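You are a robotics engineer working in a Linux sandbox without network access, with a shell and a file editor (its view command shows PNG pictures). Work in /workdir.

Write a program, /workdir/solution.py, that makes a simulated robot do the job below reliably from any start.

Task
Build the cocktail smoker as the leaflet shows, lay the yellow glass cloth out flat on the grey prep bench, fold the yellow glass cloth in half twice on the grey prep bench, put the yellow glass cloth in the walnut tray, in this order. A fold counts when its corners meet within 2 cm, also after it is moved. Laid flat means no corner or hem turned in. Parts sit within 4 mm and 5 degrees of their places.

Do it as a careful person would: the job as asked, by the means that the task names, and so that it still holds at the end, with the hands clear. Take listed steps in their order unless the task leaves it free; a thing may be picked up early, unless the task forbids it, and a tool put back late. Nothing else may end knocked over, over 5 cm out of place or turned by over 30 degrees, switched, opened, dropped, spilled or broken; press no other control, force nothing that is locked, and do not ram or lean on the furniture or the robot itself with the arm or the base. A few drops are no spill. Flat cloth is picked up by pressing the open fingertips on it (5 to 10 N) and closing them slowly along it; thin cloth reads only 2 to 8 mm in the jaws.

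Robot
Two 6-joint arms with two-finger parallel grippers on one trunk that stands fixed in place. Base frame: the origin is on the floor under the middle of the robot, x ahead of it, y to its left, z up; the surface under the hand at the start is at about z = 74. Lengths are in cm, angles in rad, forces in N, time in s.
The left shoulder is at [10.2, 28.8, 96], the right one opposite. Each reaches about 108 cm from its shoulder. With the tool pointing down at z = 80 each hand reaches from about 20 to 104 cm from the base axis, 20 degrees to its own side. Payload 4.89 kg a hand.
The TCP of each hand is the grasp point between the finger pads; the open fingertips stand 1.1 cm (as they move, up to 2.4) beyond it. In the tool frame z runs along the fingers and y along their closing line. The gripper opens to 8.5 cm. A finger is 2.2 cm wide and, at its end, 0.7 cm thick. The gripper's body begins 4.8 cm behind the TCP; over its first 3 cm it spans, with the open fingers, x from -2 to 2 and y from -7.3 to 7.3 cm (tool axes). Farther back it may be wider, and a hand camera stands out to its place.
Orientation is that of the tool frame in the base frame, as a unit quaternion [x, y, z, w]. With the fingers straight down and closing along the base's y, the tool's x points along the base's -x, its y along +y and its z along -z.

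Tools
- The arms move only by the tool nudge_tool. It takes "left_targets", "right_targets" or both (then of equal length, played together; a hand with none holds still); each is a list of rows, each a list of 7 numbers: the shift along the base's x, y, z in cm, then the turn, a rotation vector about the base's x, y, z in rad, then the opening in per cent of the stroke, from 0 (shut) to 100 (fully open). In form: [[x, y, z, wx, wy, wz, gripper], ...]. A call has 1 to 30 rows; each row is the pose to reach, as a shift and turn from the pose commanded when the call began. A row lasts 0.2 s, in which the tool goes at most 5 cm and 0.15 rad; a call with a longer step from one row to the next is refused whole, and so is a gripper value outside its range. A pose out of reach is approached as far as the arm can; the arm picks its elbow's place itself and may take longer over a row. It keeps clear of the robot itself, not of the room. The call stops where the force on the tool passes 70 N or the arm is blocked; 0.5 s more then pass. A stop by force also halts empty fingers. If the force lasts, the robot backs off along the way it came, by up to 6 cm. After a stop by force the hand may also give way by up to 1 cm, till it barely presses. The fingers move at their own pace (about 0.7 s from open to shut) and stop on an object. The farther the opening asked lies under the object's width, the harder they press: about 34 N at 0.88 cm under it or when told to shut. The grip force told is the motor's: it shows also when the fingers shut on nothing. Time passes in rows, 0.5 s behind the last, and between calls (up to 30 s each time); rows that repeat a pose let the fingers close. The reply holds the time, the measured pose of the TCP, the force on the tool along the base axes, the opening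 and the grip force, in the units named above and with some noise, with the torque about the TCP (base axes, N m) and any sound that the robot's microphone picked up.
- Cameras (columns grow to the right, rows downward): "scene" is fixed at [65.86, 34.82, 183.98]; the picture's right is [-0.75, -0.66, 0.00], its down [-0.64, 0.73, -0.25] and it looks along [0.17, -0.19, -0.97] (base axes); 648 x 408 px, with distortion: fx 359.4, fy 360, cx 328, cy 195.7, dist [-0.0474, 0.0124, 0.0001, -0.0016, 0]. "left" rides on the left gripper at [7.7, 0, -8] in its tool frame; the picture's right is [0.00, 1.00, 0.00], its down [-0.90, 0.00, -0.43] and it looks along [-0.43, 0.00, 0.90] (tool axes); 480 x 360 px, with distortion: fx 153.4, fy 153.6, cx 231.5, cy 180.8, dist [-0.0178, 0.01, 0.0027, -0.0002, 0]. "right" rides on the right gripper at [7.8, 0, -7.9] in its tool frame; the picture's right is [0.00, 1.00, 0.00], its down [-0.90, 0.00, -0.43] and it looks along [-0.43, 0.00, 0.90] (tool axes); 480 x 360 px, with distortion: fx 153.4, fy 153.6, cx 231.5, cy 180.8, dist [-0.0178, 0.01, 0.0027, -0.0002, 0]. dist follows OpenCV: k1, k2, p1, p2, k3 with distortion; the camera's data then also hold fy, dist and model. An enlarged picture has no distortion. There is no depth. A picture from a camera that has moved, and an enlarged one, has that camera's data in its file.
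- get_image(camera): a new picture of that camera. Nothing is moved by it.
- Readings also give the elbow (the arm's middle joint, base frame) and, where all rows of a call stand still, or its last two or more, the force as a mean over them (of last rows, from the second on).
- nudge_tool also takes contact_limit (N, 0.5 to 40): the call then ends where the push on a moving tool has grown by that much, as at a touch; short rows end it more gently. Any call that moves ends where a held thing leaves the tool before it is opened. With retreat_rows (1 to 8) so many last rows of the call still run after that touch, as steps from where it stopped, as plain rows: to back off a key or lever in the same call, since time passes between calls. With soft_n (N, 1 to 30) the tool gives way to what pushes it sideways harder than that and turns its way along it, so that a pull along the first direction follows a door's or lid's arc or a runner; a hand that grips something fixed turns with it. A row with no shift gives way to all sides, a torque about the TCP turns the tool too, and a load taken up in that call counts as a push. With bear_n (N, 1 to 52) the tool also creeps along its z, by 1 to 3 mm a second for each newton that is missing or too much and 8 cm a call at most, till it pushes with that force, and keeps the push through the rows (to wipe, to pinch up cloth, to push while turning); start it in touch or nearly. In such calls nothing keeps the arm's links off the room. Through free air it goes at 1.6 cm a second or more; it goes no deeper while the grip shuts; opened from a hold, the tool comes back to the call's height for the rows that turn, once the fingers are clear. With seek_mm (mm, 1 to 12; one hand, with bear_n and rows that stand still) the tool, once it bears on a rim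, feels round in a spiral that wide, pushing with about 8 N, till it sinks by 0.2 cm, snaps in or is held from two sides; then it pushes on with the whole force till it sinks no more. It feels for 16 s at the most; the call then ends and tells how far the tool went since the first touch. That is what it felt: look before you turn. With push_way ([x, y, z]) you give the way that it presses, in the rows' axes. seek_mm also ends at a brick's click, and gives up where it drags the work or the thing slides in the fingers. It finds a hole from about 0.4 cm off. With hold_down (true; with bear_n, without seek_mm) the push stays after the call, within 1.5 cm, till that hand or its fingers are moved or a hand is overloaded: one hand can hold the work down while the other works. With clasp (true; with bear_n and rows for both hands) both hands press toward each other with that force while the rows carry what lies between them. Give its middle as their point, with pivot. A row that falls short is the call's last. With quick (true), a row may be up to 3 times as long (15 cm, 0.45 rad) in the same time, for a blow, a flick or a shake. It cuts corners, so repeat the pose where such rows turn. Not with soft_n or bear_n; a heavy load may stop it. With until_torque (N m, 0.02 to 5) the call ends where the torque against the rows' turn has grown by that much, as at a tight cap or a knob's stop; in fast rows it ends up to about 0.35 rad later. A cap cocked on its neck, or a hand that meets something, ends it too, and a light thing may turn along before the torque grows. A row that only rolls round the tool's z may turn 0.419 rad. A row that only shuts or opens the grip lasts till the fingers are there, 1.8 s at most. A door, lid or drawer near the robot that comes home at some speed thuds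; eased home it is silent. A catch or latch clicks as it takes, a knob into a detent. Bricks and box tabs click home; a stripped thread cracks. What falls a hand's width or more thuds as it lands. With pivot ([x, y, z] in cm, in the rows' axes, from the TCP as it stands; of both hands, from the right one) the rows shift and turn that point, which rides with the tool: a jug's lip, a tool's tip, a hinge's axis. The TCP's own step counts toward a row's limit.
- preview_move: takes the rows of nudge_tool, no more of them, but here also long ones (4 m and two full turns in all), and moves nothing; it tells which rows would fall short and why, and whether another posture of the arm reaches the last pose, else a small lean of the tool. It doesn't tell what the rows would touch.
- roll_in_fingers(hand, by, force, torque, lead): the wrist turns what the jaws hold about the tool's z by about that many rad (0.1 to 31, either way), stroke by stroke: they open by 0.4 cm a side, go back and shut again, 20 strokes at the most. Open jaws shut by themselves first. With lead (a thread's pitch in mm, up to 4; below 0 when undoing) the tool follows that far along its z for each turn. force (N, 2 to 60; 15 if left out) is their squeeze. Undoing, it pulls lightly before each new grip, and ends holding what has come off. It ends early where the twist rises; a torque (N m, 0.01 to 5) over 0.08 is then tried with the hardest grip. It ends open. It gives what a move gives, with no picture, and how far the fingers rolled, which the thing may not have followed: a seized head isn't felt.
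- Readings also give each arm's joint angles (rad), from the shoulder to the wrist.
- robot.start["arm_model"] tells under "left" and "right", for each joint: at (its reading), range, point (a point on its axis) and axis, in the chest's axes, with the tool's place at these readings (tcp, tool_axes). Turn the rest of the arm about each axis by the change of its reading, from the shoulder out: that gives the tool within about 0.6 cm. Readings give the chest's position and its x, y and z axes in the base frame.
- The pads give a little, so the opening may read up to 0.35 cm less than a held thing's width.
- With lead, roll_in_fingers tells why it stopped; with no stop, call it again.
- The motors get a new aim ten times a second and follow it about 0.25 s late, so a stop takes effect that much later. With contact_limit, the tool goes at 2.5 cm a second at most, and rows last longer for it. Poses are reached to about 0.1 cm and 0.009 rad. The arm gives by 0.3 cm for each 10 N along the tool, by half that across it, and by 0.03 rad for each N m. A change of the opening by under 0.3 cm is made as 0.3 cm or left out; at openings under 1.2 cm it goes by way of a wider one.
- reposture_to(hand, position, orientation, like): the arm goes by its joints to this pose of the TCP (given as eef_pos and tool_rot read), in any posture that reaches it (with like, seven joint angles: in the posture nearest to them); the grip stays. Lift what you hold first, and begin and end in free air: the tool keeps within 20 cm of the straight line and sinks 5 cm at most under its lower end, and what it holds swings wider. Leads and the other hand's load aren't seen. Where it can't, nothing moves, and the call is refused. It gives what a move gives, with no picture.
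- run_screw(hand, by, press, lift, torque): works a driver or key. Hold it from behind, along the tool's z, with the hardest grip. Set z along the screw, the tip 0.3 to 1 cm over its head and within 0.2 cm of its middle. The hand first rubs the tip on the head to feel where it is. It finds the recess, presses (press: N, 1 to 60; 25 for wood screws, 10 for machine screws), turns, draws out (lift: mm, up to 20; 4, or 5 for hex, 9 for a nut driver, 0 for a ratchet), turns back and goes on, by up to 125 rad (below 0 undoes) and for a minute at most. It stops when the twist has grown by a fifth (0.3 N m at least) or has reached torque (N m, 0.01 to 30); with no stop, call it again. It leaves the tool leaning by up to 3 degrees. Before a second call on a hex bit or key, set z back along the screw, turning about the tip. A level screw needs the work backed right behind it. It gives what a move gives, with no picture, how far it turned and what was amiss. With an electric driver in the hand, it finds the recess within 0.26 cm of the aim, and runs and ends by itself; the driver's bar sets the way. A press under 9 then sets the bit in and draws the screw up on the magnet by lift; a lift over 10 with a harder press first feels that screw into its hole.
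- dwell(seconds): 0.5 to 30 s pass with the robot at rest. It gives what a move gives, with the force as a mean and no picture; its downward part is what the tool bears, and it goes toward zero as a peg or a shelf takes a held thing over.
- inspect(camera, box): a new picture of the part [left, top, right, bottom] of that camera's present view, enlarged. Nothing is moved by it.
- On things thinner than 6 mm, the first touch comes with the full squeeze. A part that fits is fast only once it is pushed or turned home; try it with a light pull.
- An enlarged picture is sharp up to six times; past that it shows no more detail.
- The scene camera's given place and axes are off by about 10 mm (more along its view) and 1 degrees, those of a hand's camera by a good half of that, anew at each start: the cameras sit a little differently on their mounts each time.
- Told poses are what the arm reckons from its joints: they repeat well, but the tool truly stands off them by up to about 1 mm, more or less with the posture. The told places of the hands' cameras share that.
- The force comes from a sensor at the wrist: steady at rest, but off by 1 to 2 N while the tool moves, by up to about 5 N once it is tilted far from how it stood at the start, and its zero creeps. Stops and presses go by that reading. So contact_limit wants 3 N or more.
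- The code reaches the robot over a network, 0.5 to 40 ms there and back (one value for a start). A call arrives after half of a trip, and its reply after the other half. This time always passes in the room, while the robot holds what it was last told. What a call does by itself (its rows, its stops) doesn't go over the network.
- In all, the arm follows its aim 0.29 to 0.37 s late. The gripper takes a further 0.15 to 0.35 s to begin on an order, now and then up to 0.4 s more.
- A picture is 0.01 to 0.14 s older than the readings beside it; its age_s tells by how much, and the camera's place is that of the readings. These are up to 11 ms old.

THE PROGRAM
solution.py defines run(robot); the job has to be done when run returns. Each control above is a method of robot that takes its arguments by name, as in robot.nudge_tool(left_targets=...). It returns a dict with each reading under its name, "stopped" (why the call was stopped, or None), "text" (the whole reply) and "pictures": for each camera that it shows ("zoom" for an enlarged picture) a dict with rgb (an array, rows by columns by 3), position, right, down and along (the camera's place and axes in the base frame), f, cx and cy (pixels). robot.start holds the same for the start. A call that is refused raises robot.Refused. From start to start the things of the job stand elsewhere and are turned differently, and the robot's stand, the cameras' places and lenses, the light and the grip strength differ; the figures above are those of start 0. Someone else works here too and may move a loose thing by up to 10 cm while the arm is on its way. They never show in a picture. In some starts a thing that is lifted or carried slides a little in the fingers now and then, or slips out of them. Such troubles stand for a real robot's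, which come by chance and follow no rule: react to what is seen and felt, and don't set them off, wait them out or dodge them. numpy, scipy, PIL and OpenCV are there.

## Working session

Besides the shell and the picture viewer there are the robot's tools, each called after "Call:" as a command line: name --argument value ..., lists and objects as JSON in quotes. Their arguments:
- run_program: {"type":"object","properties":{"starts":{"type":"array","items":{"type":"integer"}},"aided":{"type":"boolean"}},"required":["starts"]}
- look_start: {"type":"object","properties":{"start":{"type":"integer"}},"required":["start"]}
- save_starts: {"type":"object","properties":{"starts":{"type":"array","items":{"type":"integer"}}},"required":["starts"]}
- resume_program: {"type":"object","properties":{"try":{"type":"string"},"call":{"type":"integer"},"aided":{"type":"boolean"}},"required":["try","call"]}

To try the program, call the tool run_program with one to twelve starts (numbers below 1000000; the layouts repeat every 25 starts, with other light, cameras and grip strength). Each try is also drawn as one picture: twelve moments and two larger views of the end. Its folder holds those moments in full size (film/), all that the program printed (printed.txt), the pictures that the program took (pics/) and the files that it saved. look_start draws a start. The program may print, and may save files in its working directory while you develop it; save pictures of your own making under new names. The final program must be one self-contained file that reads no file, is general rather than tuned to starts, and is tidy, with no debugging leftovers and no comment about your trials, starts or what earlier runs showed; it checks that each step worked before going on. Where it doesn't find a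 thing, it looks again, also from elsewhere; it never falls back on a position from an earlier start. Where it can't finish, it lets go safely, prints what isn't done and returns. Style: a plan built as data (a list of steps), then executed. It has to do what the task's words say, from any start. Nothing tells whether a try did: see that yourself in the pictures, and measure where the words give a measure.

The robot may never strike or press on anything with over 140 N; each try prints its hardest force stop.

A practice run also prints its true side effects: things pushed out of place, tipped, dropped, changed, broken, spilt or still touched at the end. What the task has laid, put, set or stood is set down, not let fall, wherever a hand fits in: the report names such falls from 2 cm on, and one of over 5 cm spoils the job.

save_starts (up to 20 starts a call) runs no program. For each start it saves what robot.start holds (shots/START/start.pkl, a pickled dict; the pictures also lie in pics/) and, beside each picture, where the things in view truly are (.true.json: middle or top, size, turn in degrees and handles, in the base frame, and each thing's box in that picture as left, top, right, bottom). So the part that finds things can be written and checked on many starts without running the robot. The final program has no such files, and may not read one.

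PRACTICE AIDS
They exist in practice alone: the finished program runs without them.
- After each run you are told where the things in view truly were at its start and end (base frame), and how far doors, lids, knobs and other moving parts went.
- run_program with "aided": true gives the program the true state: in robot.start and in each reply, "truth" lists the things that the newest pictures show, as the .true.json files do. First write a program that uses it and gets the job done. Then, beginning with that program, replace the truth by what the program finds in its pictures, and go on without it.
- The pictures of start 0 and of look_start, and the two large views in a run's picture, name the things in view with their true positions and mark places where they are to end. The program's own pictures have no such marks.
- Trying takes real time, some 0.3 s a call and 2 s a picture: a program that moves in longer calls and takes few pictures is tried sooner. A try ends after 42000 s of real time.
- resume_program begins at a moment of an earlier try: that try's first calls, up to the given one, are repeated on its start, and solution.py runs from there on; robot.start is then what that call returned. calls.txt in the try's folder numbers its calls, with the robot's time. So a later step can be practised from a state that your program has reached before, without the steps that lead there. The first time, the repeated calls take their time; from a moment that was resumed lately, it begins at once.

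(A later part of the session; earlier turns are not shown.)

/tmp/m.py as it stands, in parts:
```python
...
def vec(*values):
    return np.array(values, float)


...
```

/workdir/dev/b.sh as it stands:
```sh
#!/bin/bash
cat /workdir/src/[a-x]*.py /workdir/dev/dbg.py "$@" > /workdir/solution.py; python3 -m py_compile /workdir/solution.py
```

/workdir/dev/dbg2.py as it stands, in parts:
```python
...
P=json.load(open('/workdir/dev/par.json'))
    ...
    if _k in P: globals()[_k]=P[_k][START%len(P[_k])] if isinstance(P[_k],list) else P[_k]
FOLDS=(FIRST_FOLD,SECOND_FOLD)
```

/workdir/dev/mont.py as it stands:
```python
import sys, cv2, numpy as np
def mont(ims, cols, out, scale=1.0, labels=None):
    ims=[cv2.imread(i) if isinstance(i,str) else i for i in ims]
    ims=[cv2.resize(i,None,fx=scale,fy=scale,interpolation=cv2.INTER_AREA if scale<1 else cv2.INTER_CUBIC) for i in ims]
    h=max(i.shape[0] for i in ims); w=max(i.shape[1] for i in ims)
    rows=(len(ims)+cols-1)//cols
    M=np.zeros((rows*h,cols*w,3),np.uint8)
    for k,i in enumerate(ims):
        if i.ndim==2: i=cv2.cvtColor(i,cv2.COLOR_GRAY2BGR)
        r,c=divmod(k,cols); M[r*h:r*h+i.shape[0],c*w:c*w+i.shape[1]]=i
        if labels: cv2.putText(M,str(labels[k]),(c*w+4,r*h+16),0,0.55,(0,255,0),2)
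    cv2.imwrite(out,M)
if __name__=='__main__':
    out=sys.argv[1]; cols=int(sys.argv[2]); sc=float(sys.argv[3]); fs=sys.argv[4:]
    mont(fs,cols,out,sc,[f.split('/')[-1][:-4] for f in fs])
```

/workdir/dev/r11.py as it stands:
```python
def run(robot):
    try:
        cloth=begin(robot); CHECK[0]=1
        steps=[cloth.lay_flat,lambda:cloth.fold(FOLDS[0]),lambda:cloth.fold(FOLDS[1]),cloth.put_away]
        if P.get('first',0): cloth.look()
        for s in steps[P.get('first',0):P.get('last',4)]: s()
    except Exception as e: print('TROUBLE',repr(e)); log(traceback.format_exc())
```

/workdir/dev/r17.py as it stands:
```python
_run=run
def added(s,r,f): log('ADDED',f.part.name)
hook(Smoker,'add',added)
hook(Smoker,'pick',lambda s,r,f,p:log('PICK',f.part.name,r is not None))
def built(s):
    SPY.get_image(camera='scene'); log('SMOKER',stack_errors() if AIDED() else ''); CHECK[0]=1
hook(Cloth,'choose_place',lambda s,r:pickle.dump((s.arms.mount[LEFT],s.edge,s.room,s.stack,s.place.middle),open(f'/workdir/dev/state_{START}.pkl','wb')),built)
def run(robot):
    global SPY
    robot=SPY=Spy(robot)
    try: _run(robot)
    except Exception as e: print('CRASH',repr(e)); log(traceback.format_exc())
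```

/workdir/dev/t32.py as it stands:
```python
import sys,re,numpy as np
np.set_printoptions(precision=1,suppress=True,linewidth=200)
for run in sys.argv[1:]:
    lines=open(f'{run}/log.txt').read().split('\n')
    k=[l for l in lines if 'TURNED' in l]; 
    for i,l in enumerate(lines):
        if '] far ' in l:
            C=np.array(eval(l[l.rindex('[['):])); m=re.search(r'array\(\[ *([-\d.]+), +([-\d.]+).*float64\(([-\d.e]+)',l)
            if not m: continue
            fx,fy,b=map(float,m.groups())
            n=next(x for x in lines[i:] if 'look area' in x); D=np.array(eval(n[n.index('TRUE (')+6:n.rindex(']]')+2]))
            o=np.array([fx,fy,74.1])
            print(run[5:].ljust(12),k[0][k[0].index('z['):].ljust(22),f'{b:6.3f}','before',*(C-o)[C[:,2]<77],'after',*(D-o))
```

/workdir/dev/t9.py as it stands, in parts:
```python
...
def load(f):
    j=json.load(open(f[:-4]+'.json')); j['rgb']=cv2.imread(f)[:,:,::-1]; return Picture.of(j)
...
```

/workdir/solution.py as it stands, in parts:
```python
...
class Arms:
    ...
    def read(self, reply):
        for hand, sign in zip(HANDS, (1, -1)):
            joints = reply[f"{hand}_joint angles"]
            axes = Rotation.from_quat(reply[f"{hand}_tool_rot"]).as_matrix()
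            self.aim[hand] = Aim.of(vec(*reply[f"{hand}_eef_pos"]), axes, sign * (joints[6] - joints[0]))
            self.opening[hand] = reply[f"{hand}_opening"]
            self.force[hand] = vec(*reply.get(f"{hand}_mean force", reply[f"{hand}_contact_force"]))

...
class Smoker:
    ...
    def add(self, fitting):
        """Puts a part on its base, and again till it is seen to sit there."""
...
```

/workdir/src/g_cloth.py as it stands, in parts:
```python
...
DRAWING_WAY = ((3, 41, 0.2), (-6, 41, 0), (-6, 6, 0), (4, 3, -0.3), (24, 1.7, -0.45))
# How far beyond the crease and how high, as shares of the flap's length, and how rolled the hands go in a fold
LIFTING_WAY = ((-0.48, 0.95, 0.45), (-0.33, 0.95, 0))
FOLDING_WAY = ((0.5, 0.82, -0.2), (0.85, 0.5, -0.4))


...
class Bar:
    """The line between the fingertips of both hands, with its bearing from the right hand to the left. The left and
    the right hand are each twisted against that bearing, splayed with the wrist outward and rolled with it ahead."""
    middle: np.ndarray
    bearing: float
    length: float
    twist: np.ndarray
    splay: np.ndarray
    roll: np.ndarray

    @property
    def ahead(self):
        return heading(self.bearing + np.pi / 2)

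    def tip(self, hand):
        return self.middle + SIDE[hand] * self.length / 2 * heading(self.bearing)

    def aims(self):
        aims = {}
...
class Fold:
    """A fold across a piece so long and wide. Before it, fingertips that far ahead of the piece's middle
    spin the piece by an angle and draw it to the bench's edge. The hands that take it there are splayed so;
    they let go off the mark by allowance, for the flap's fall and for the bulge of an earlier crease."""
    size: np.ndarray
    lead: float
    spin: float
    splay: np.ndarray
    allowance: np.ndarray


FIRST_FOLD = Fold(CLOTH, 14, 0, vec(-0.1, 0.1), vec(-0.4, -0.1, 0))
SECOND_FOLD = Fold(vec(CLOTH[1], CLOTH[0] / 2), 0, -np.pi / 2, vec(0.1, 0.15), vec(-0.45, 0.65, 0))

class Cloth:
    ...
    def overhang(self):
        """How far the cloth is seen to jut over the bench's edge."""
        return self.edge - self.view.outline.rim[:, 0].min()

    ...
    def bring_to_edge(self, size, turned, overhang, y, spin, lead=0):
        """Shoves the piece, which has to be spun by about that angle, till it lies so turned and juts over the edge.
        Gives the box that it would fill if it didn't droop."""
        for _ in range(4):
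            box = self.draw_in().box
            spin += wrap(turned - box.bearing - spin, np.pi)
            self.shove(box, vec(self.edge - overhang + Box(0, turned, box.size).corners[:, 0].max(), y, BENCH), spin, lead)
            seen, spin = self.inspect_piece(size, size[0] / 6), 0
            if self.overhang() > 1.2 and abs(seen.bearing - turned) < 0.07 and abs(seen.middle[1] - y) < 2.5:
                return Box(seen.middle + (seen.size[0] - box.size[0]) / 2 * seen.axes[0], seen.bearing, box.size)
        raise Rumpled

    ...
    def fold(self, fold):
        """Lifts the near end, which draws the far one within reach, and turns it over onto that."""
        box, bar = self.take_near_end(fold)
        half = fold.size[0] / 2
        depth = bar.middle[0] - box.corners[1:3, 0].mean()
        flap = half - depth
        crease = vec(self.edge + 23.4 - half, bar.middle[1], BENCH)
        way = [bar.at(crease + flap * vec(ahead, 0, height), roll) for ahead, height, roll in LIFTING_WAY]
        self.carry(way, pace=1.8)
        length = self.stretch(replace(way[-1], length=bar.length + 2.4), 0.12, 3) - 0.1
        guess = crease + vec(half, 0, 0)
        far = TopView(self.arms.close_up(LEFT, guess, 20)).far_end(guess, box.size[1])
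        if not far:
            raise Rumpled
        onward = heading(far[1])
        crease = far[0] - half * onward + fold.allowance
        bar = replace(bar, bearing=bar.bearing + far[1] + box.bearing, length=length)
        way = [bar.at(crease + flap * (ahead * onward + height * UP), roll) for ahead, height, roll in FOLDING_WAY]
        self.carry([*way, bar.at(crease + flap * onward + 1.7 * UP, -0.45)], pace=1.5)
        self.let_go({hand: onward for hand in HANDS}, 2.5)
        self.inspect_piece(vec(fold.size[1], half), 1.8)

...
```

```bash
cd /workdir; for r in runs/067_start* runs/059_start*; do echo -n "${r##*/}: "; grep -E "EDGE|FACES" $r/log.txt | sed -E 's/.*EDGE \[ *([-0-9.]+) +([-0-9.]+) *\].*/(\1 \2)/; s/.*FACES (True|False) (\[[^]]*\]).*/\2;/' | tr '\n' ' '; echo " shoves $(grep -c SHOVE $r/log.txt)"; done
```

```text
067_start0: (3.1 1.7) [2.0, 2.0]; (2.2 1.8) [0.2, 0.2]; (2.7 2.5) [0.2, 0.2]; (2.8 2.6) [0.2, 0.2]; (2.7 2.5) [0.45, 0.28]; (3.5 -4.3) [0.47];  shoves 7
067_start12: (3. 1.3) [2.0, 1.96]; (2.6 1.4) [0.2, 0.16]; (2.7 2.5) [0.2, 0.2]; (2.8 2.7) [0.2, 0.2]; (2.7 2.5) [0.4, 0.28]; (3.6 -4.2) [0.48];  shoves 7
067_start17: (1.9 1.4) [0.25, 0.22]; (2.7 2.6) [0.22, 0.22]; (2.6 2.5) [1.3, 0.22]; (2.6 2.3) [0.32, 0.29]; (3.3 -4.4) [0.5];  shoves 5
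067_start19: (2.4 1.5) [0.21, 0.21]; (2.7 2.6) [0.21, 0.21]; (2.7 2.6) [0.21, 0.21]; (2.7 2.6) [0.37, 0.28]; (3.5 -4.3) [0.53];  shoves 5
067_start21: (3. 1.7) [0.24, 0.2]; (2.6 2.5) [0.2, 0.2]; (2.7 2.4) [0.2, 0.2]; (2.7 2.4) [0.4, 0.24]; (3.5 -4.2) [0.48];  shoves 5
067_start23: (3. 1.6) [0.24, 0.2]; (2.7 2.4) [0.2, 0.2]; (2.6 2.6) [0.24, 0.2]; (2.7 2.5) [0.32, 0.28]; (3.4 -4.3) [0.52];  shoves 5
067_start24: (2.7 1.3) [0.4, 0.21]; (2.6 2.5) [0.23, 0.21]; (2.7 2.5) [0.21, 0.21]; (2.6 2.5) [0.32, 0.32]; (3.4 -4.4) [0.53];  shoves 5
067_start3: (3.1 1.4) [0.14, 0.22];  shoves 2
067_start6: (3.1 1.6) [0.37, 0.19]; (2.7 2.4) [0.19, 0.19]; (2.6 2.5) [0.25, 0.19]; (2.6 2.6) [1.21, 0.31]; (3.5 -4.2) [0.53];  shoves 5
067_start9: (2.1 1.9) [0.32, 0.21]; (2.6 2.5) [0.21, 0.21]; (2.6 2.4) [0.21, 0.21]; (2.7 2.5) [0.36, 0.27]; (3.6 -4.1) [0.48];  shoves 5
059_start11: (2.1 2.) [0.2, 0.2]; (2.6 2.5) [0.2, 0.17]; (2.7 2.6) [0.2, 0.2]; (2.7 2.4) [0.29, 0.32]; (3.3 -4.3) [0.49];  shoves 5
059_start13: (2.3 1.9) [0.23, 0.2]; (2.7 2.6) [0.2, 0.2]; (2.6 2.4) [0.2, 0.2]; (3. 2.6) [0.29, 0.32]; (3.6 -4.1) [0.64];  shoves 5
059_start15: (2.9 1.8) [0.23, 0.2]; (2.1 2.1) [0.2, 0.2]; (2.6 2.4) [0.32, 0.2]; (2.7 2.5) [0.29, 0.29]; (3.4 -4.4) [0.49];  shoves 6
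059_start16: (2.2 1.8) [0.24, 0.2]; (2.7 2.6) [0.2, 0.2]; (2.8 2.7) [0.24, 0.16]; (2.8 2.5) [0.4, 0.24]; (3.4 -4.3) [0.48];  shoves 5
059_start18: (2.6 1.6) [0.23, 0.21]; (2.6 2.5) [0.21, 0.16]; (2.6 2.6) [1.04, 0.21]; (2.6 2.4) [0.29, 0.39]; (3.4 -4.4) [0.6];  shoves 5
059_start19: (2.1 1.1) [0.21, 0.21]; (2.5 2.2) [0.21, 0.21]; (2.4 2.2) [0.23, 0.21]; (2.5 2.4) [0.21, 0.21];  shoves 10
059_start21: (3.3 1.9) [0.24, 0.2]; (2.2 2.1) [0.2, 0.16]; (2.3 2.1) [1.2, 0.2]; (2.2 2.2) [0.2, 0.2]; (2.4 2.1) [1.16, 0.2]; (2.6 2.3) [0.28, 0.32]; (3.2 -4.6) [0.48];  shoves 11
059_start22: (2.9 1.7) [0.24, 0.2]; (2.3 2.2) [0.2, 0.17]; (2.3 2.1) [0.2, 0.2]; (2.7 2.4) [0.27, 0.31]; (3.3 -4.4) [0.48];  shoves 7
059_start3: (3.2 1.6) [0.25, 0.22]; (2.4 2.3) [0.22, 0.22]; (2.5 2.3) [1.15, 0.22]; (2.1 0.7) [2.02, 2.02]; (1.7 0.9) [0.22, 0.22];  shoves 16
059_start7: (1.9 1.8) [0.2, 0.2]; (2.7 2.6) [0.2, 0.2]; (2.7 2.7) [0.2, 0.2]; (2.5 2.3) [0.32, 0.28]; (3.4 -4.5) [0.52];  shoves 5
```

```bash
cd /workdir; python3 - <<'E'
p='src/g_cloth.py'; s=open(p).read()
old="""            if self.overhang() > 1.2 and abs(seen.bearing - turned) < 0.07 and abs(seen.middle[1] - y) < 2.5:
"""
new="""            if self.overhang() > 1.2 and abs(seen.bearing - turned) * size[1] < 1.1 and abs(seen.middle[1] - y) < 2.5:
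"""
assert old in s; s=s.replace(old,new)
open(p,'w').write(s)
E
cat src/[a-x]*.py > solution.py; python3 - <<'E'
import ast,re,collections
s=open('/workdir/solution.py').read(); t=ast.parse(s)
words=collections.Counter(re.findall(r'[A-Za-z_]\w*',s))
names=set()
for n in ast.walk(t):
    if isinstance(n,(ast.FunctionDef,ast.ClassDef)): names.add(n.name)
    if isinstance(n,ast.Name) and isinstance(n.ctx,ast.Store): names.add(n.id)
    if isinstance(n,ast.alias): names.add(n.asname or n.name)
    if isinstance(n,ast.Attribute) and isinstance(n.ctx,ast.Store): names.add(n.attr)
print('once:',[n for n in names if words[n]<2])
for f in ast.walk(t):
    if isinstance(f,ast.FunctionDef):
        st={n.id for n in ast.walk(f) if isinstance(n,ast.Name) and isinstance(n.ctx,ast.Store)}|{a.arg for a in f.args.args}
        ld={n.id for n in ast.walk(f) if isinstance(n,ast.Name) and isinstance(n.ctx,ast.Load)}
        u=st-ld-{'_','self'}
        if u: print(f.name,u)
print([ (i+1,len(l)) for i,l in enumerate(s.split('\n')) if len(l)>120])
print(re.findall(r'.*(?:truth|open\(|pickle).*',s))
E
```

```text
once: []
golden {'light', 'red'}
dark_line {'red'}
oaken {'light'}
[(464, 121), (498, 130), (666, 122), (889, 121), (944, 125), (1253, 123), (1281, 123), (1337, 126), (1348, 122), (1440, 121), (1491, 121)]
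[]
```

Call:
run_program --starts '[1001,1002,1004,1005,1008,1010,1014,1020,1003,1016]' --aided false

```text
start 1001: the program ran to its end; ended at 696 s after 306 calls; force stops 0; side effects: none; picture: runs/074_start1001/film.png
truly, at the start (base frame, cm): serving slate middle [66.4, 44.3, 75.1], turned 167.0 degrees; small rocks glass middle [85.7, 58.8, 77.8], turned 95.0 degrees; oak smoker top middle [90.9, 35.4, 77.0], turned -159.0 degrees; steel burner cup middle [80.4, 49.0, 76.2], turned -144.0 degrees; dark smoker lid middle [80.7, 42.1, 75.9], turned 68.0 degrees; yellow glass cloth middle [81.9, 8.7, 76.0], its own corners [[84.1, 0.0, 74.1], [72.7, 7.8, 74.4], [70.1, 4.4, 74.4], [95.0, 12.1, 74.1]], 34% lying open; grey prep bench top [96.8, 12.3, 74.0], turned -90.0 degrees; cloth tray top [76.2, -19.1, 74.6], turned -80.0 degrees; walnut tray middle [76.2, -19.1, 75.3], turned -80.0 degrees
truly, at the end (base frame, cm): serving slate middle [66.4, 44.3, 75.1], turned 167.0 degrees; small rocks glass middle [66.4, 44.3, 79.2], turned 95.0 degrees; oak smoker top middle [66.4, 44.3, 84.2], turned -160.0 degrees; dark smoker lid middle [66.3, 44.4, 87.3], turned 52.0 degrees; yellow glass cloth middle [77.2, -20.0, 75.1], its own corners [[70.6, -26.9, 75.5], [68.3, -27.7, 74.8], [66.6, -26.7, 75.2], [69.2, -27.0, 74.7]], 28% lying open; grey prep bench top [96.8, 12.3, 74.0], turned -90.0 degrees; cloth tray top [76.2, -19.1, 74.6], turned -80.0 degrees; small white bowl middle [65.3, -52.2, 75.4], turned 180.0 degrees; walnut tray middle [76.2, -19.1, 75.3], turned -80.0 degrees; smoker board middle [86.8, 44.8, 74.4], turned -90.0 degrees; cedar block middle [78.3, -59.2, 78.9], turned -90.0 degrees
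The job is done.

start 1002: the program ran to its end; ended at 1959 s after 758 calls; force stops 0; side effects: none; picture: runs/074_start1002/film.png
truly, at the start (base frame, cm): serving slate middle [64.6, 37.2, 75.1], turned -105.0 degrees; small rocks glass middle [96.2, 48.8, 78.3], turned -103.0 degrees; oak smoker top middle [88.6, 38.9, 77.0], turned 175.0 degrees; steel burner cup middle [81.3, 53.7, 76.2], turned 76.0 degrees; dark smoker lid middle [80.4, 35.3, 75.9], turned -79.0 degrees; yellow glass cloth middle [81.9, 8.7, 76.0], its own corners [[84.1, 0.0, 74.1], [72.7, 7.8, 74.4], [70.1, 4.4, 74.4], [95.0, 12.1, 74.1]], 34% lying open; grey prep bench top [96.8, 12.3, 74.0], turned -90.0 degrees; cloth tray top [79.3, -30.8, 74.6], turned -90.0 degrees; walnut tray middle [79.3, -30.8, 75.3], turned -90.0 degrees
truly, at the end (base frame, cm): serving slate middle [64.6, 37.2, 75.1], turned -105.0 degrees; small rocks glass middle [64.6, 37.2, 79.2], turned -104.0 degrees; oak smoker top middle [64.5, 37.1, 84.2], turned 175.0 degrees; dark smoker lid middle [64.5, 37.1, 87.3], turned -79.0 degrees; yellow glass cloth middle [79.5, -30.6, 75.1], its own corners [[72.0, -37.4, 75.8], [70.6, -38.3, 75.3], [69.3, -37.4, 75.2], [72.1, -37.5, 74.8]], 28% lying open; grey prep bench top [96.8, 12.3, 74.0], turned -90.0 degrees; cloth tray top [79.3, -30.8, 74.6], turned -90.0 degrees; small white bowl middle [65.3, -52.2, 75.4], turned 180.0 degrees; walnut tray middle [79.3, -30.8, 75.3], turned -90.0 degrees; smoker board middle [84.8, 44.1, 74.4], turned -95.0 degrees; cedar block middle [78.3, -59.2, 78.9], turned -90.0 degrees
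Couldn't fold the cloth in half again: the cloth slipped or lost its shape.
The job is done.

start 1004: the program ran to its end; ended at 1823 s after 670 calls; force stops 0; side effects: none; picture: runs/074_start1004/film.png
truly, at the start (base frame, cm): serving slate middle [65.4, 30.4, 75.1], turned 33.0 degrees; small rocks glass middle [93.4, 38.5, 78.7], turned 74.0 degrees; oak smoker top middle [96.1, 25.8, 76.7], turned 45.0 degrees; steel burner cup middle [82.5, 40.6, 76.2], turned 174.0 degrees; dark smoker lid middle [77.6, 27.8, 75.6], turned -9.0 degrees; yellow glass cloth middle [81.9, -1.3, 76.0], its own corners [[84.1, -10.0, 74.1], [72.7, -2.2, 74.4], [70.1, -5.6, 74.4], [95.0, 2.1, 74.1]], 34% lying open; grey prep bench top [96.8, 2.3, 74.0], turned -90.0 degrees; cloth tray top [77.4, -28.6, 74.6], turned -82.0 degrees; walnut tray middle [77.4, -28.6, 75.3], turned -82.0 degrees; smoker board middle [87.1, 35.7, 74.4], turned -96.0 degrees
truly, at the end (base frame, cm): serving slate middle [65.4, 30.4, 75.1], turned 33.0 degrees; small rocks glass middle [65.4, 30.4, 79.2], turned 74.0 degrees; oak smoker top middle [65.4, 30.4, 84.2], turned 59.0 degrees; dark smoker lid middle [65.4, 30.4, 87.3], turned -8.0 degrees; yellow glass cloth middle [78.7, 12.7, 74.9], its own corners [[81.8, 2.0, 74.1], [69.0, 16.0, 75.2], [68.9, -3.3, 76.3], [96.8, 13.1, 75.2]], 44% lying open; grey prep bench top [96.8, 2.3, 74.0], turned -90.0 degrees; cloth tray top [77.4, -28.6, 74.6], turned -82.0 degrees; walnut tray middle [77.4, -28.6, 75.3], turned -82.0 degrees; smoker board middle [87.1, 35.7, 74.4], turned -96.0 degrees; small white bowl middle [65.3, -62.2, 75.4], turned 180.0 degrees
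Couldn't put the cloth in the tray: the cloth slipped or lost its shape.
Couldn't lay the cloth out flat: the cloth doesn't lie flat.
Not done: lay the cloth out flat; fold the cloth in half; fold the cloth in half again; put the cloth in the tray

start 1005: the program ran to its end; ended at 1663 s after 617 calls; force stops 0; side effects: none; picture: runs/074_start1005/film.png
truly, at the start (base frame, cm): serving slate middle [66.8, 45.9, 75.1], turned -16.0 degrees; small rocks glass middle [88.9, 48.5, 78.7], turned -53.0 degrees; oak smoker top middle [95.8, 37.4, 76.7], turned -62.0 degrees; steel burner cup middle [79.6, 45.6, 76.2], turned -107.0 degrees; dark smoker lid middle [85.6, 35.7, 75.9], turned 155.0 degrees; yellow glass cloth middle [81.9, 8.7, 76.0], its own corners [[84.1, 0.0, 74.1], [72.7, 7.8, 74.4], [70.1, 4.4, 74.4], [95.0, 12.1, 74.1]], 34% lying open; grey prep bench top [96.8, 12.3, 74.0], turned -90.0 degrees; cloth tray top [74.5, -30.6, 74.6], turned -93.0 degrees; walnut tray middle [74.5, -30.6, 75.3], turned -93.0 degrees; smoker board middle [86.0, 43.8, 74.4], turned -93.0 degrees
truly, at the end (base frame, cm): serving slate middle [66.8, 45.9, 75.1], turned -16.0 degrees; small rocks glass middle [66.8, 45.9, 79.2], turned -53.0 degrees; oak smoker top middle [66.9, 45.9, 84.2], turned -61.0 degrees; yellow glass cloth middle [78.9, 12.4, 74.7], its own corners [[98.4, 6.6, 74.1], [65.9, -1.2, 74.1], [70.2, 20.1, 74.2], [95.1, 19.3, 76.1]], 70% lying open; grey prep bench top [96.8, 12.3, 74.0], turned -90.0 degrees; cloth tray top [74.5, -30.6, 74.6], turned -93.0 degrees; small white bowl middle [65.3, -52.2, 75.4], turned 180.0 degrees; walnut tray middle [74.5, -30.6, 75.3], turned -93.0 degrees; smoker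 board middle [86.0, 43.8, 74.4], turned -93.0 degrees; cedar block middle [78.3, -59.2, 78.9], turned -90.0 degrees
Couldn't fold the cloth in half again: the cloth slipped or lost its shape.
Couldn't lay the cloth out flat: the cloth doesn't lie flat.
Not done: lay the cloth out flat; fold the cloth in half; fold the cloth in half again; put the cloth in the tray

start 1008: the program ran to its end; ended at 367 s after 268 calls; force stops 0; side effects: none; picture: runs/074_start1008/film.png
truly, at the start (base frame, cm): serving slate middle [66.8, 35.5, 75.1], turned 20.0 degrees; small rocks glass middle [95.2, 54.0, 77.8], turned 26.0 degrees; oak smoker top middle [95.3, 35.2, 77.0], turned -61.0 degrees; steel burner cup middle [82.1, 46.2, 76.2], turned 39.0 degrees; dark smoker lid middle [82.3, 31.8, 75.9], turned 37.0 degrees; yellow glass cloth middle [81.9, 3.7, 76.0], its own corners [[84.1, -5.0, 74.1], [72.7, 2.8, 74.4], [70.1, -0.6, 74.4], [95.0, 7.1, 74.1]], 34% lying open; grey prep bench top [96.8, 7.3, 74.0], turned -90.0 degrees; cloth tray top [78.0, -30.0, 74.6], turned -97.0 degrees; smoker board middle [88.7, 38.5, 74.4], turned -86.0 degrees; walnut tray middle [78.0, -30.0, 75.3], turned -97.0 degrees
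truly, at the end (base frame, cm): serving slate middle [66.8, 35.5, 75.1], turned 20.0 degrees; small rocks glass middle [66.9, 35.5, 79.2], turned 26.0 degrees; oak smoker top middle [66.9, 35.5, 84.2], turned -60.0 degrees; steel burner cup middle [66.8, 35.5, 86.1], turned 38.0 degrees; dark smoker lid middle [66.8, 35.6, 88.4], turned 176.0 degrees; yellow glass cloth middle [81.9, 3.7, 76.0], its own corners [[84.1, -5.0, 74.1], [72.7, 2.8, 74.4], [70.1, -0.6, 74.4], [95.0, 7.1, 74.1]], 34% lying open; grey prep bench top [96.8, 7.3, 74.0], turned -90.0 degrees; cloth tray top [78.0, -30.0, 74.6], turned -97.0 degrees; walnut tray middle [78.0, -30.0, 75.3], turned -97.0 degrees; small white bowl middle [65.3, -57.2, 75.4], turned 180.0 degrees; smoker board middle [88.7, 38.5, 74.4], turned -86.0 degrees; cedar block middle [78.3, -64.2, 78.9], turned -90.0 degrees
Couldn't put the lid on the burner cup: the lid wasn't found.
Not done: put the lid on the burner cup; find room for the cloth; lay the cloth out flat; fold the cloth in half; fold the cloth in half again; put the cloth in the tray

start 1010: the program ran to its end; ended at 722 s after 336 calls; force stops 0; side effects: none; picture: runs/074_start1010/film.png
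truly, at the start (base frame, cm): serving slate middle [67.2, 53.3, 75.1], turned 4.0 degrees; small rocks glass middle [86.1, 63.8, 77.8], turned 22.0 degrees; oak smoker top middle [92.3, 42.7, 77.0], turned -8.0 degrees; steel burner cup middle [82.3, 48.8, 76.2], turned 99.0 degrees; dark smoker lid middle [82.5, 40.6, 75.9], turned -144.0 degrees; yellow glass cloth middle [81.9, 13.7, 76.0], its own corners [[84.1, 5.0, 74.1], [72.7, 12.8, 74.4], [70.1, 9.4, 74.4], [95.0, 17.1, 74.1]], 34% lying open; grey prep bench top [96.8, 17.3, 74.0], turned -90.0 degrees; cloth tray top [77.9, -20.2, 74.6], turned -97.0 degrees; walnut tray middle [77.9, -20.2, 75.3], turned -97.0 degrees
truly, at the end (base frame, cm): serving slate middle [67.2, 53.3, 75.1], turned 4.0 degrees; small rocks glass middle [67.2, 53.5, 79.2], turned 23.0 degrees; yellow glass cloth middle [78.6, -20.8, 75.1], its own corners [[70.7, -26.6, 75.4], [68.8, -26.9, 75.2], [67.5, -25.9, 75.3], [69.2, -26.4, 74.7]], 27% lying open; grey prep bench top [96.8, 17.3, 74.0], turned -90.0 degrees; cloth tray top [77.9, -20.2, 74.6], turned -97.0 degrees; small white bowl middle [65.3, -47.2, 75.4], turned 180.0 degrees; cedar block middle [78.3, -54.2, 78.9], turned -90.0 degrees; walnut tray middle [77.9, -20.2, 75.3], turned -97.0 degrees; smoker board middle [87.2, 47.0, 74.4], turned -97.0 degrees
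The job is done.

start 1014: the program ran to its end; ended at 1829 s after 685 calls; force stops 0; side effects: none; picture: runs/074_start1014/film.png
truly, at the start (base frame, cm): serving slate middle [67.8, 35.7, 75.1], turned 117.0 degrees; small rocks glass middle [96.2, 59.2, 77.8], turned 29.0 degrees; oak smoker top middle [90.4, 36.1, 77.0], turned -123.0 degrees; steel burner cup middle [83.9, 51.4, 76.2], turned -114.0 degrees; dark smoker lid middle [81.8, 39.0, 75.9], turned 176.0 degrees; yellow glass cloth middle [81.9, 8.7, 76.0], its own corners [[84.1, 0.0, 74.1], [72.7, 7.8, 74.4], [70.1, 4.4, 74.4], [95.0, 12.1, 74.1]], 34% lying open; grey prep bench top [96.8, 12.3, 74.0], turned -90.0 degrees; cloth tray top [75.6, -26.2, 74.6], turned -83.0 degrees; walnut tray middle [75.6, -26.2, 75.3], turned -83.0 degrees
truly, at the end (base frame, cm): serving slate middle [67.8, 35.7, 75.1], turned 117.0 degrees; small rocks glass middle [67.9, 35.6, 79.2], turned 28.0 degrees; oak smoker top middle [67.9, 35.6, 84.2], turned -124.0 degrees; dark smoker lid middle [68.0, 35.4, 87.3], turned -170.0 degrees; yellow glass cloth middle [74.4, -25.5, 75.2], its own corners [[67.2, -33.3, 74.7], [65.4, -33.0, 74.8], [66.6, -34.1, 76.1], [68.1, -32.6, 75.8]], 27% lying open; grey prep bench top [96.8, 12.3, 74.0], turned -90.0 degrees; cloth tray top [75.6, -26.2, 74.6], turned -83.0 degrees; small white bowl middle [65.3, -52.2, 75.4], turned 180.0 degrees; walnut tray middle [75.6, -26.2, 75.3], turned -83.0 degrees; smoker board middle [87.1, 43.1, 74.4], turned -94.0 degrees; cedar block middle [78.3, -59.2, 78.9], turned -90.0 degrees
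Couldn't fold the cloth in half again: the cloth slipped or lost its shape.
The job is done.

start 1020: the program ran to its end; ended at 106 s after 70 calls; force stops 0; side effects: none; picture: runs/074_start1020/film.png
truly, at the start (base frame, cm): serving slate middle [65.7, 37.0, 75.1], turned -8.0 degrees; small rocks glass middle [95.0, 39.7, 78.7], turned 35.0 degrees; oak smoker top middle [94.9, 26.3, 76.7], turned -35.0 degrees; steel burner cup middle [81.8, 42.4, 76.2], turned 0.0 degrees; dark smoker lid middle [79.2, 28.4, 75.7], turned -125.0 degrees; yellow glass cloth middle [81.9, -1.3, 76.0], its own corners [[84.1, -10.0, 74.1], [72.7, -2.2, 74.4], [70.1, -5.6, 74.4], [95.0, 2.1, 74.1]], 34% lying open; grey prep bench top [96.8, 2.3, 74.0], turned -90.0 degrees; cloth tray top [78.0, -39.0, 74.6], turned -90.0 degrees; smoker board middle [88.0, 36.4, 74.4], turned -83.0 degrees
truly, at the end (base frame, cm): serving slate middle [65.7, 37.0, 75.1], turned -8.0 degrees; small rocks glass middle [86.3, 46.0, 77.7], turned 6.0 degrees; oak smoker top middle [94.9, 26.3, 76.7], turned -35.0 degrees; steel burner cup middle [81.8, 42.4, 76.2], turned 1.0 degrees; dark smoker lid middle [79.2, 28.4, 75.7], turned -125.0 degrees; yellow glass cloth middle [81.9, -1.3, 76.0], its own corners [[84.1, -10.0, 74.1], [72.7, -2.2, 74.4], [70.1, -5.6, 74.4], [95.0, 2.1, 74.1]], 34% lying open; grey prep bench top [96.8, 2.3, 74.0], turned -90.0 degrees; cloth tray top [78.0, -39.0, 74.6], turned -90.0 degrees; walnut tray middle [78.0, -39.0, 75.3], turned -90.0 degrees; smoker board middle [88.0, 36.4, 74.4], turned -83.0 degrees; small white bowl middle [65.3, -62.2, 75.4], turned 180.0 degrees
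Couldn't stand the glass in the slate's ring: the left camera can't get near [110.  75.  77.].
Not done: stand the glass in the slate's ring; set the oak top on the glass; put the burner cup in the oak top; put the lid on the burner cup; find room for the cloth; lay the cloth out flat; fold the cloth in half; fold the cloth in half again; put the cloth in the tray

start 1003: the program ran to its end; ended at 1392 s after 581 calls; force stops 0; side effects: none; picture: runs/074_start1003/film.png
truly, at the start (base frame, cm): serving slate middle [65.5, 27.2, 75.1], turned -97.0 degrees; small rocks glass middle [96.6, 39.5, 78.4], turned 5.0 degrees; oak smoker top middle [95.0, 26.7, 77.0], turned -162.0 degrees; steel burner cup middle [81.0, 44.5, 75.4], turned -129.0 degrees; dark smoker lid middle [82.3, 33.9, 75.9], turned -13.0 degrees; yellow glass cloth middle [81.9, -1.3, 76.0], its own corners [[84.1, -10.0, 74.1], [72.7, -2.2, 74.4], [70.1, -5.6, 74.4], [95.0, 2.1, 74.1]], 34% lying open; grey prep bench top [96.8, 2.3, 74.0], turned -90.0 degrees; cloth tray top [77.9, -37.2, 74.6], turned -88.0 degrees; walnut tray middle [77.9, -37.2, 75.3], turned -88.0 degrees
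truly, at the end (base frame, cm): serving slate middle [65.5, 27.2, 75.1], turned -97.0 degrees; small rocks glass middle [65.6, 27.2, 79.2], turned 6.0 degrees; oak smoker top middle [65.6, 27.2, 84.2], turned -85.0 degrees; dark smoker lid middle [65.6, 27.3, 87.3], turned -13.0 degrees; yellow glass cloth middle [78.0, -38.4, 75.2], its own corners [[66.7, -43.8, 74.7], [68.9, -44.5, 74.7], [70.7, -44.5, 75.9], [68.5, -44.8, 75.9]], 27% lying open; grey prep bench top [96.8, 2.3, 74.0], turned -90.0 degrees; cloth tray top [77.9, -37.2, 74.6], turned -88.0 degrees; walnut tray middle [77.9, -37.2, 75.3], turned -88.0 degrees; small white bowl middle [65.3, -62.2, 75.4], turned 180.0 degrees; smoker board middle [87.0, 32.9, 74.4], turned -83.0 degrees
Couldn't put the cloth in the tray: the cloth slipped or lost its shape.
The job is done.

start 1016: the program ran to its end; ended at 2250 s after 883 calls; force stops 0; side effects: none; picture: runs/074_start1016/film.png
truly, at the start (base frame, cm): serving slate middle [68.1, 55.5, 75.1], turned 99.0 degrees; small rocks glass middle [93.3, 62.0, 78.6], turned -43.0 degrees; oak smoker top middle [94.5, 48.8, 77.0], turned -171.0 degrees; steel burner cup middle [81.9, 61.6, 76.2], turned -119.0 degrees; dark smoker lid middle [83.4, 53.4, 75.9], turned -143.0 degrees; yellow glass cloth middle [82.0, 18.7, 76.0], its own corners [[84.1, 10.0, 74.1], [72.7, 17.8, 74.4], [70.1, 14.4, 74.4], [95.0, 22.1, 74.1]], 34% lying open; grey prep bench top [96.8, 22.3, 74.0], turned -90.0 degrees; cloth tray top [75.9, -18.0, 74.6], turned -90.0 degrees; walnut tray middle [75.9, -18.0, 75.3], turned -90.0 degrees
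truly, at the end (base frame, cm): serving slate middle [68.1, 55.5, 75.1], turned 99.0 degrees; small rocks glass middle [68.1, 55.5, 79.2], turned -43.0 degrees; oak smoker top middle [68.1, 55.6, 84.2], turned -171.0 degrees; dark smoker lid middle [68.1, 55.6, 87.3], turned -143.0 degrees; yellow glass cloth middle [77.9, 11.9, 74.1], its own corners [[97.2, 26.3, 74.5], [57.7, 25.0, 74.1], [58.6, -2.5, 74.4], [96.4, 0.2, 74.1]], 100% lying open; grey prep bench top [96.8, 22.3, 74.0], turned -90.0 degrees; cloth tray top [75.9, -18.0, 74.6], turned -90.0 degrees; small white bowl middle [65.3, -42.2, 75.4], turned 180.0 degrees; cedar block middle [78.3, -49.2, 78.9], turned -90.0 degrees; walnut tray middle [75.9, -18.0, 75.3], turned -90.0 degrees; smoker board middle [87.2, 53.4, 74.4], turned -93.0 degrees
Couldn't fold the cloth in half again: the cloth slipped or lost its shape.
Couldn't lay the cloth out flat: the cloth doesn't lie flat.
Not done: lay the cloth out flat; fold the cloth in half; fold the cloth in half again; put the cloth in the tray
```

```bash
cd /workdir; F=""; for s in 1001 1010; do L=($(ls runs/074_start$s/pics/*_zoom.png | tail -10)); F="$F ${L[1]} ${L[2]} ${L[3]} ${L[4]} ${L[5]} ${L[6]}"; done; python3 dev/mont.py view/a.png 4 0.9 $F; for s in 17 23 6 24; do t=$(grep -m1 FLAT runs/067_start$s/log.txt | sed -E 's/^\[ *([0-9]+).*/\1/'); echo "== $s $t"; awk -v t=$t '$2>t-3 && $2<t+1' runs/067_start$s/calls.txt | cut -c1-60; done
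```

```text
== 17 503
256 503.1 s nudge_tool
257 503.1 s inspect
== 23 485
244 484.6 s nudge_tool
245 484.6 s inspect
== 6 505
259 504.6 s nudge_tool
260 504.6 s inspect
== 24 484
244 481.5 s nudge_tool
245 484.5 s nudge_tool
246 484.5 s inspect
```

View /workdir/view/a.png

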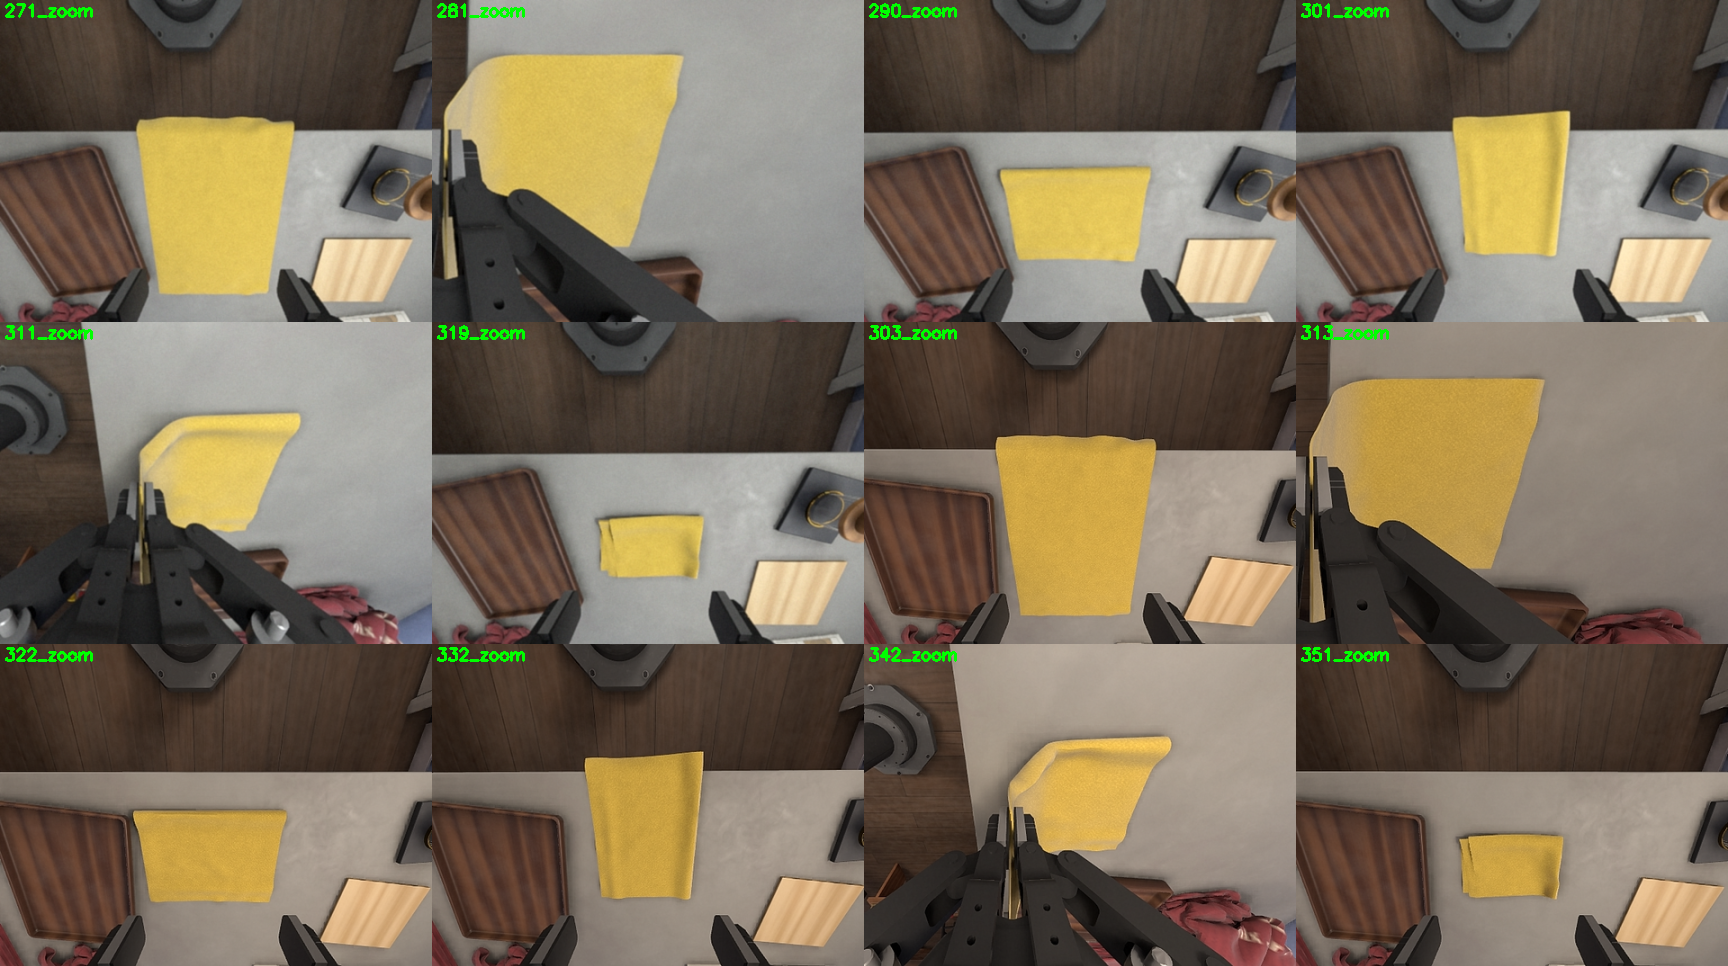

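```bash
cd /workdir; python3 - <<'E'
p='src/g_cloth.py'; s=open(p).read()
s=s.replace('''# How far beyond the crease and how high, as shares of the flap's length, and how rolled the hands go in a fold
LIFTING_WAY = ((-0.48, 0.95, 0.45), (-0.33, 0.95, 0))
FOLDING_WAY = ((0.5, 0.82, -0.2), (0.85, 0.5, -0.4))
''','''# How far beyond the crease and how high, as shares of the flap's length, and how rolled the hands go in a fold;
# the crease of a single layer rolls into place from a slack flap, the stiffer one of two layers needs a taut flap
LIFTING_WAY = ((-0.48, 0.95, 0.45), (-0.33, 0.95, 0))
SLACK_ARC = ((0.5, 0.56, -0.3),)
TAUT_ARC = ((0.5, 0.82, -0.2), (0.85, 0.5, -0.4))
''')
s=s.replace('''The hands that take it there are splayed so;
    they let go off the mark by allowance, for the flap's fall and for the bulge of an earlier crease."""''','''The hands that take it there are splayed so, go
    through an arc and let go off the mark by allowance, for the flap's fall and the bulge of an earlier crease."""''')
s=s.replace('''    splay: np.ndarray
    allowance: np.ndarray
''','''    splay: np.ndarray
    arc: tuple
    allowance: np.ndarray
''')
s=s.replace("vec(-0.1, 0.1), vec(-0.4, -0.1, 0))","vec(-0.1, 0.1), SLACK_ARC, vec(-0.35, 0, 0))").replace("vec(0.1, 0.15), vec(-0.45, 0.65, 0))","vec(0.1, 0.15), TAUT_ARC, vec(-0.45, 0.65, 0))")
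s=s.replace("in FOLDING_WAY]","in fold.arc]")
open(p,'w').write(s)
p='dev/r17.py'; s=open(p).read()
s=s.replace("FOLDS=(FIRST_FOLD,SECOND_FOLD)","if 'arc2' in P: SECOND_FOLD=replace(SECOND_FOLD,arc=P['arc2'])\nFOLDS=(FIRST_FOLD,SECOND_FOLD)")
open(p,'w').write(s)
E
tail -4 dev/r17.py; echo '{"first":2,"last":4}' > dev/par.json; dev/b.sh dev/r4.py dev/dbg2.py dev/r11.py; grep -n "def hook\|^P=" dev/*.py | head
```

```text
    global SPY
    robot=SPY=Spy(robot)
    try: _run(robot)
    except Exception as e: print('CRASH',repr(e)); log(traceback.format_exc())
dev/dbg2.py:3:P=json.load(open('/workdir/dev/par.json'))
dev/dbg2.py:6:def hook(cls,name,after=None,before=None):
dev/t15.py:4:P=Picture.of(s['pictures']['left']); A0=Aim.of(vec(*s['left_eef_pos']),Rotation.from_quat(s['left_tool_rot']).as_matrix())
```

```bash
cd /workdir; sed -i "s/^FOLDS=(FIRST_FOLD,SECOND_FOLD)/if 'arc2' in P: SECOND_FOLD=replace(SECOND_FOLD,arc=P['arc2'])\nFOLDS=(FIRST_FOLD,SECOND_FOLD)/" dev/dbg2.py; tail -3 dev/dbg2.py; dev/b.sh dev/r4.py dev/dbg2.py dev/r11.py
```

```text
    if _k in P: globals()[_k]=P[_k][START%len(P[_k])] if isinstance(P[_k],list) else P[_k]
if 'arc2' in P: SECOND_FOLD=replace(SECOND_FOLD,arc=P['arc2'])
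FOLDS=(FIRST_FOLD,SECOND_FOLD)
```

Call:
resume_program --try "067_start24" --call 271 --aided true

```text
start 24: the program ran to its end; ended at 701 s after 59 calls; force stops 0; side effects: none; picture: runs/075_start24/film.png
truly, at the start (base frame, cm): serving slate middle [68.5, 41.9, 75.1], turned 99.0 degrees; small rocks glass middle [95.5, 47.8, 78.7], turned -117.0 degrees; oak smoker top middle [93.2, 36.2, 77.0], turned 144.0 degrees; steel burner cup middle [81.9, 55.7, 75.5], turned -8.0 degrees; dark smoker lid middle [80.6, 35.4, 75.9], turned -139.0 degrees; yellow glass cloth middle [81.9, 8.7, 76.0], its own corners [[84.1, 0.0, 74.1], [72.7, 7.8, 74.4], [70.1, 4.4, 74.4], [95.0, 12.1, 74.1]], 34% lying open; grey prep bench top [96.8, 12.3, 74.0], turned -90.0 degrees; cloth tray top [75.7, -23.4, 74.6], turned -87.0 degrees; walnut tray middle [75.7, -23.4, 75.3], turned -87.0 degrees
truly, at the end (base frame, cm): serving slate middle [68.5, 41.9, 75.1], turned 99.0 degrees; small rocks glass middle [68.5, 41.8, 79.2], turned -116.0 degrees; oak smoker top middle [68.6, 41.8, 84.2], turned 144.0 degrees; dark smoker lid middle [68.5, 41.7, 87.3], turned -109.0 degrees; yellow glass cloth middle [75.7, -24.1, 75.0], its own corners [[67.3, -30.6, 75.3], [67.4, -31.1, 75.0], [65.7, -30.6, 75.3], [65.7, -30.5, 74.7]], 27% lying open; grey prep bench top [96.8, 12.3, 74.0], turned -90.0 degrees; cloth tray top [75.7, -23.4, 74.6], turned -87.0 degrees; walnut tray middle [75.7, -23.4, 75.3], turned -87.0 degrees; smoker board middle [87.2, 44.1, 74.4], turned -93.0 degrees; red t-shirt middle [107.9, -28.2, 78.2], its own corners (two of the hem, then the upper outer ends) [[95.6, -28.4, 74.4], [109.4, -26.2, 74.1], [98.7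, -40.8, 74.2], [100.6, -22.1, 74.1]], the middle of its top edge [120.8, -31.2, 74.4], 13% lying open; small white bowl middle [65.3, -52.2, 75.4], turned 180.0 degrees; cedar block middle [78.3, -59.2, 78.9], turned -90.0 degrees
```

```bash
cd /workdir; grep -hE "FACES|FOLD|Error|STOWED" runs/075_start*/log.txt | cut -c1-220; python3 dev/t32.py runs/075_start24 2>&1 | tail -1; L=($(ls runs/074_start1008/pics/*_zoom.png)); echo ${#L[@]}; cut -c1-40 runs/074_start1008/calls.txt | sed -n '100,175p' | awk '{printf "%s %s %s; ",$1,$2,substr($4,1,4)}'
```

```text
[ 596 #16] FACES True [0.4, 0.23] 
[ 623 #26] FOLD [ 0.2 -0.3] [1.1 1. ] [0.9 1. ] z[0 2 1 3] 1.6 [20.7  13.92]
[ 672 #41] FACES True [0.57] 
[ 701 #49] STOWED [ 0.  -0.1] [ 1.7 -0.6] [ 1.6 -0.1] z[0 2 1 3] 1.8
IndexError: list index out of range
125
100 157.0 nudg; 101 157.0 insp; 102 157.1 insp; 103 157.1 insp; 104 157.2 insp; 105 157.2 insp; 106 157.2 insp; 107 157.3 get_; 108 165.7 nudg; 109 165.7 insp; 110 169.6 nudg; 111 169.6 insp; 112 173.6 nudg; 113 174.9 nudg; 114 174.9 insp; 115 177.6 nudg; 116 177.7 insp; 117 179.6 nudg; 118 180.7 nudg; 119 183.7 nudg; 120 183.8 insp; 121 185.9 nudg; 122 187.1 nudg; 123 190.5 nudg; 124 191.8 nudg; 125 193.4 nudg; 126 194.9 nudg; 127 195.7 nudg; 128 198.4 nudg; 129 198.4 insp; 130 202.3 nudg; 131 202.3 insp; 132 205.8 nudg; 133 205.8 insp; 134 209.7 nudg; 135 209.7 insp; 136 213.3 nudg; 137 214.6 nudg; 138 214.6 insp; 139 217.5 nudg; 140 217.5 insp; 141 219.7 nudg; 142 220.7 nudg; 143 222.9 nudg; 144 224.6 nudg; 145 227.2 nudg; 146 227.3 insp; 147 231.1 nudg; 148 231.2 insp; 149 234.2 nudg; 150 234.3 insp; 151 234.3 insp; 152 234.4 insp; 153 234.4 insp; 154 234.5 insp; 155 234.5 insp; 156 234.6 get_; 157 237.6 nudg; 158 237.6 insp; 159 237.7 insp; 160 237.7 insp; 161 237.7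 insp; 162 237.8 insp; 163 237.8 insp; 164 237.9 get_; 165 243.4 nudg; 166 243.5 insp; 167 247.3 nudg; 168 247.4 insp; 169 254.2 nudg; 170 255.8 nudg; 171 255.8 insp; 172 258.8 nudg; 173 258.8 insp; 174 260.7 nudg; 175 261.8 nudg; 
```

```bash
cd /workdir; python3 - <<'E'
p='src/g_cloth.py'; s=open(p).read()
s=s.replace("TAUT_ARC = ((0.5, 0.82, -0.2), (0.85, 0.5, -0.4))","TAUT_ARC = ((0.5, 0.78, -0.2), (0.83, 0.47, -0.4))").replace("vec(-0.45, 0.65, 0)","vec(-0.5, 0.3, 0)")
open(p,'w').write(s)
E
python3 - <<'E'
import glob,json,os
L=[f for f in sorted(glob.glob('/workdir/runs/074_start1008/pics/*_zoom.json')) if json.load(open(f))['f']>600]
print(len(L),[os.path.basename(f)[:3] for f in L])
os.system('python3 /workdir/dev/mont.py /workdir/view/a.png 7 0.55 '+' '.join(f[:-5]+'.png' for f in L[-42:]))
E
```

```text
41 ['023', '033', '036', '038', '061', '063', '066', '068', '090', '093', '095', '098', '101', '107', '110', '129', '131', '135', '137', '152', '154', '156', '159', '162', '171', '173', '192', '194', '198', '204', '211', '217', '224', '234', '236', '255', '257', '276', '278', '296', '299']
```

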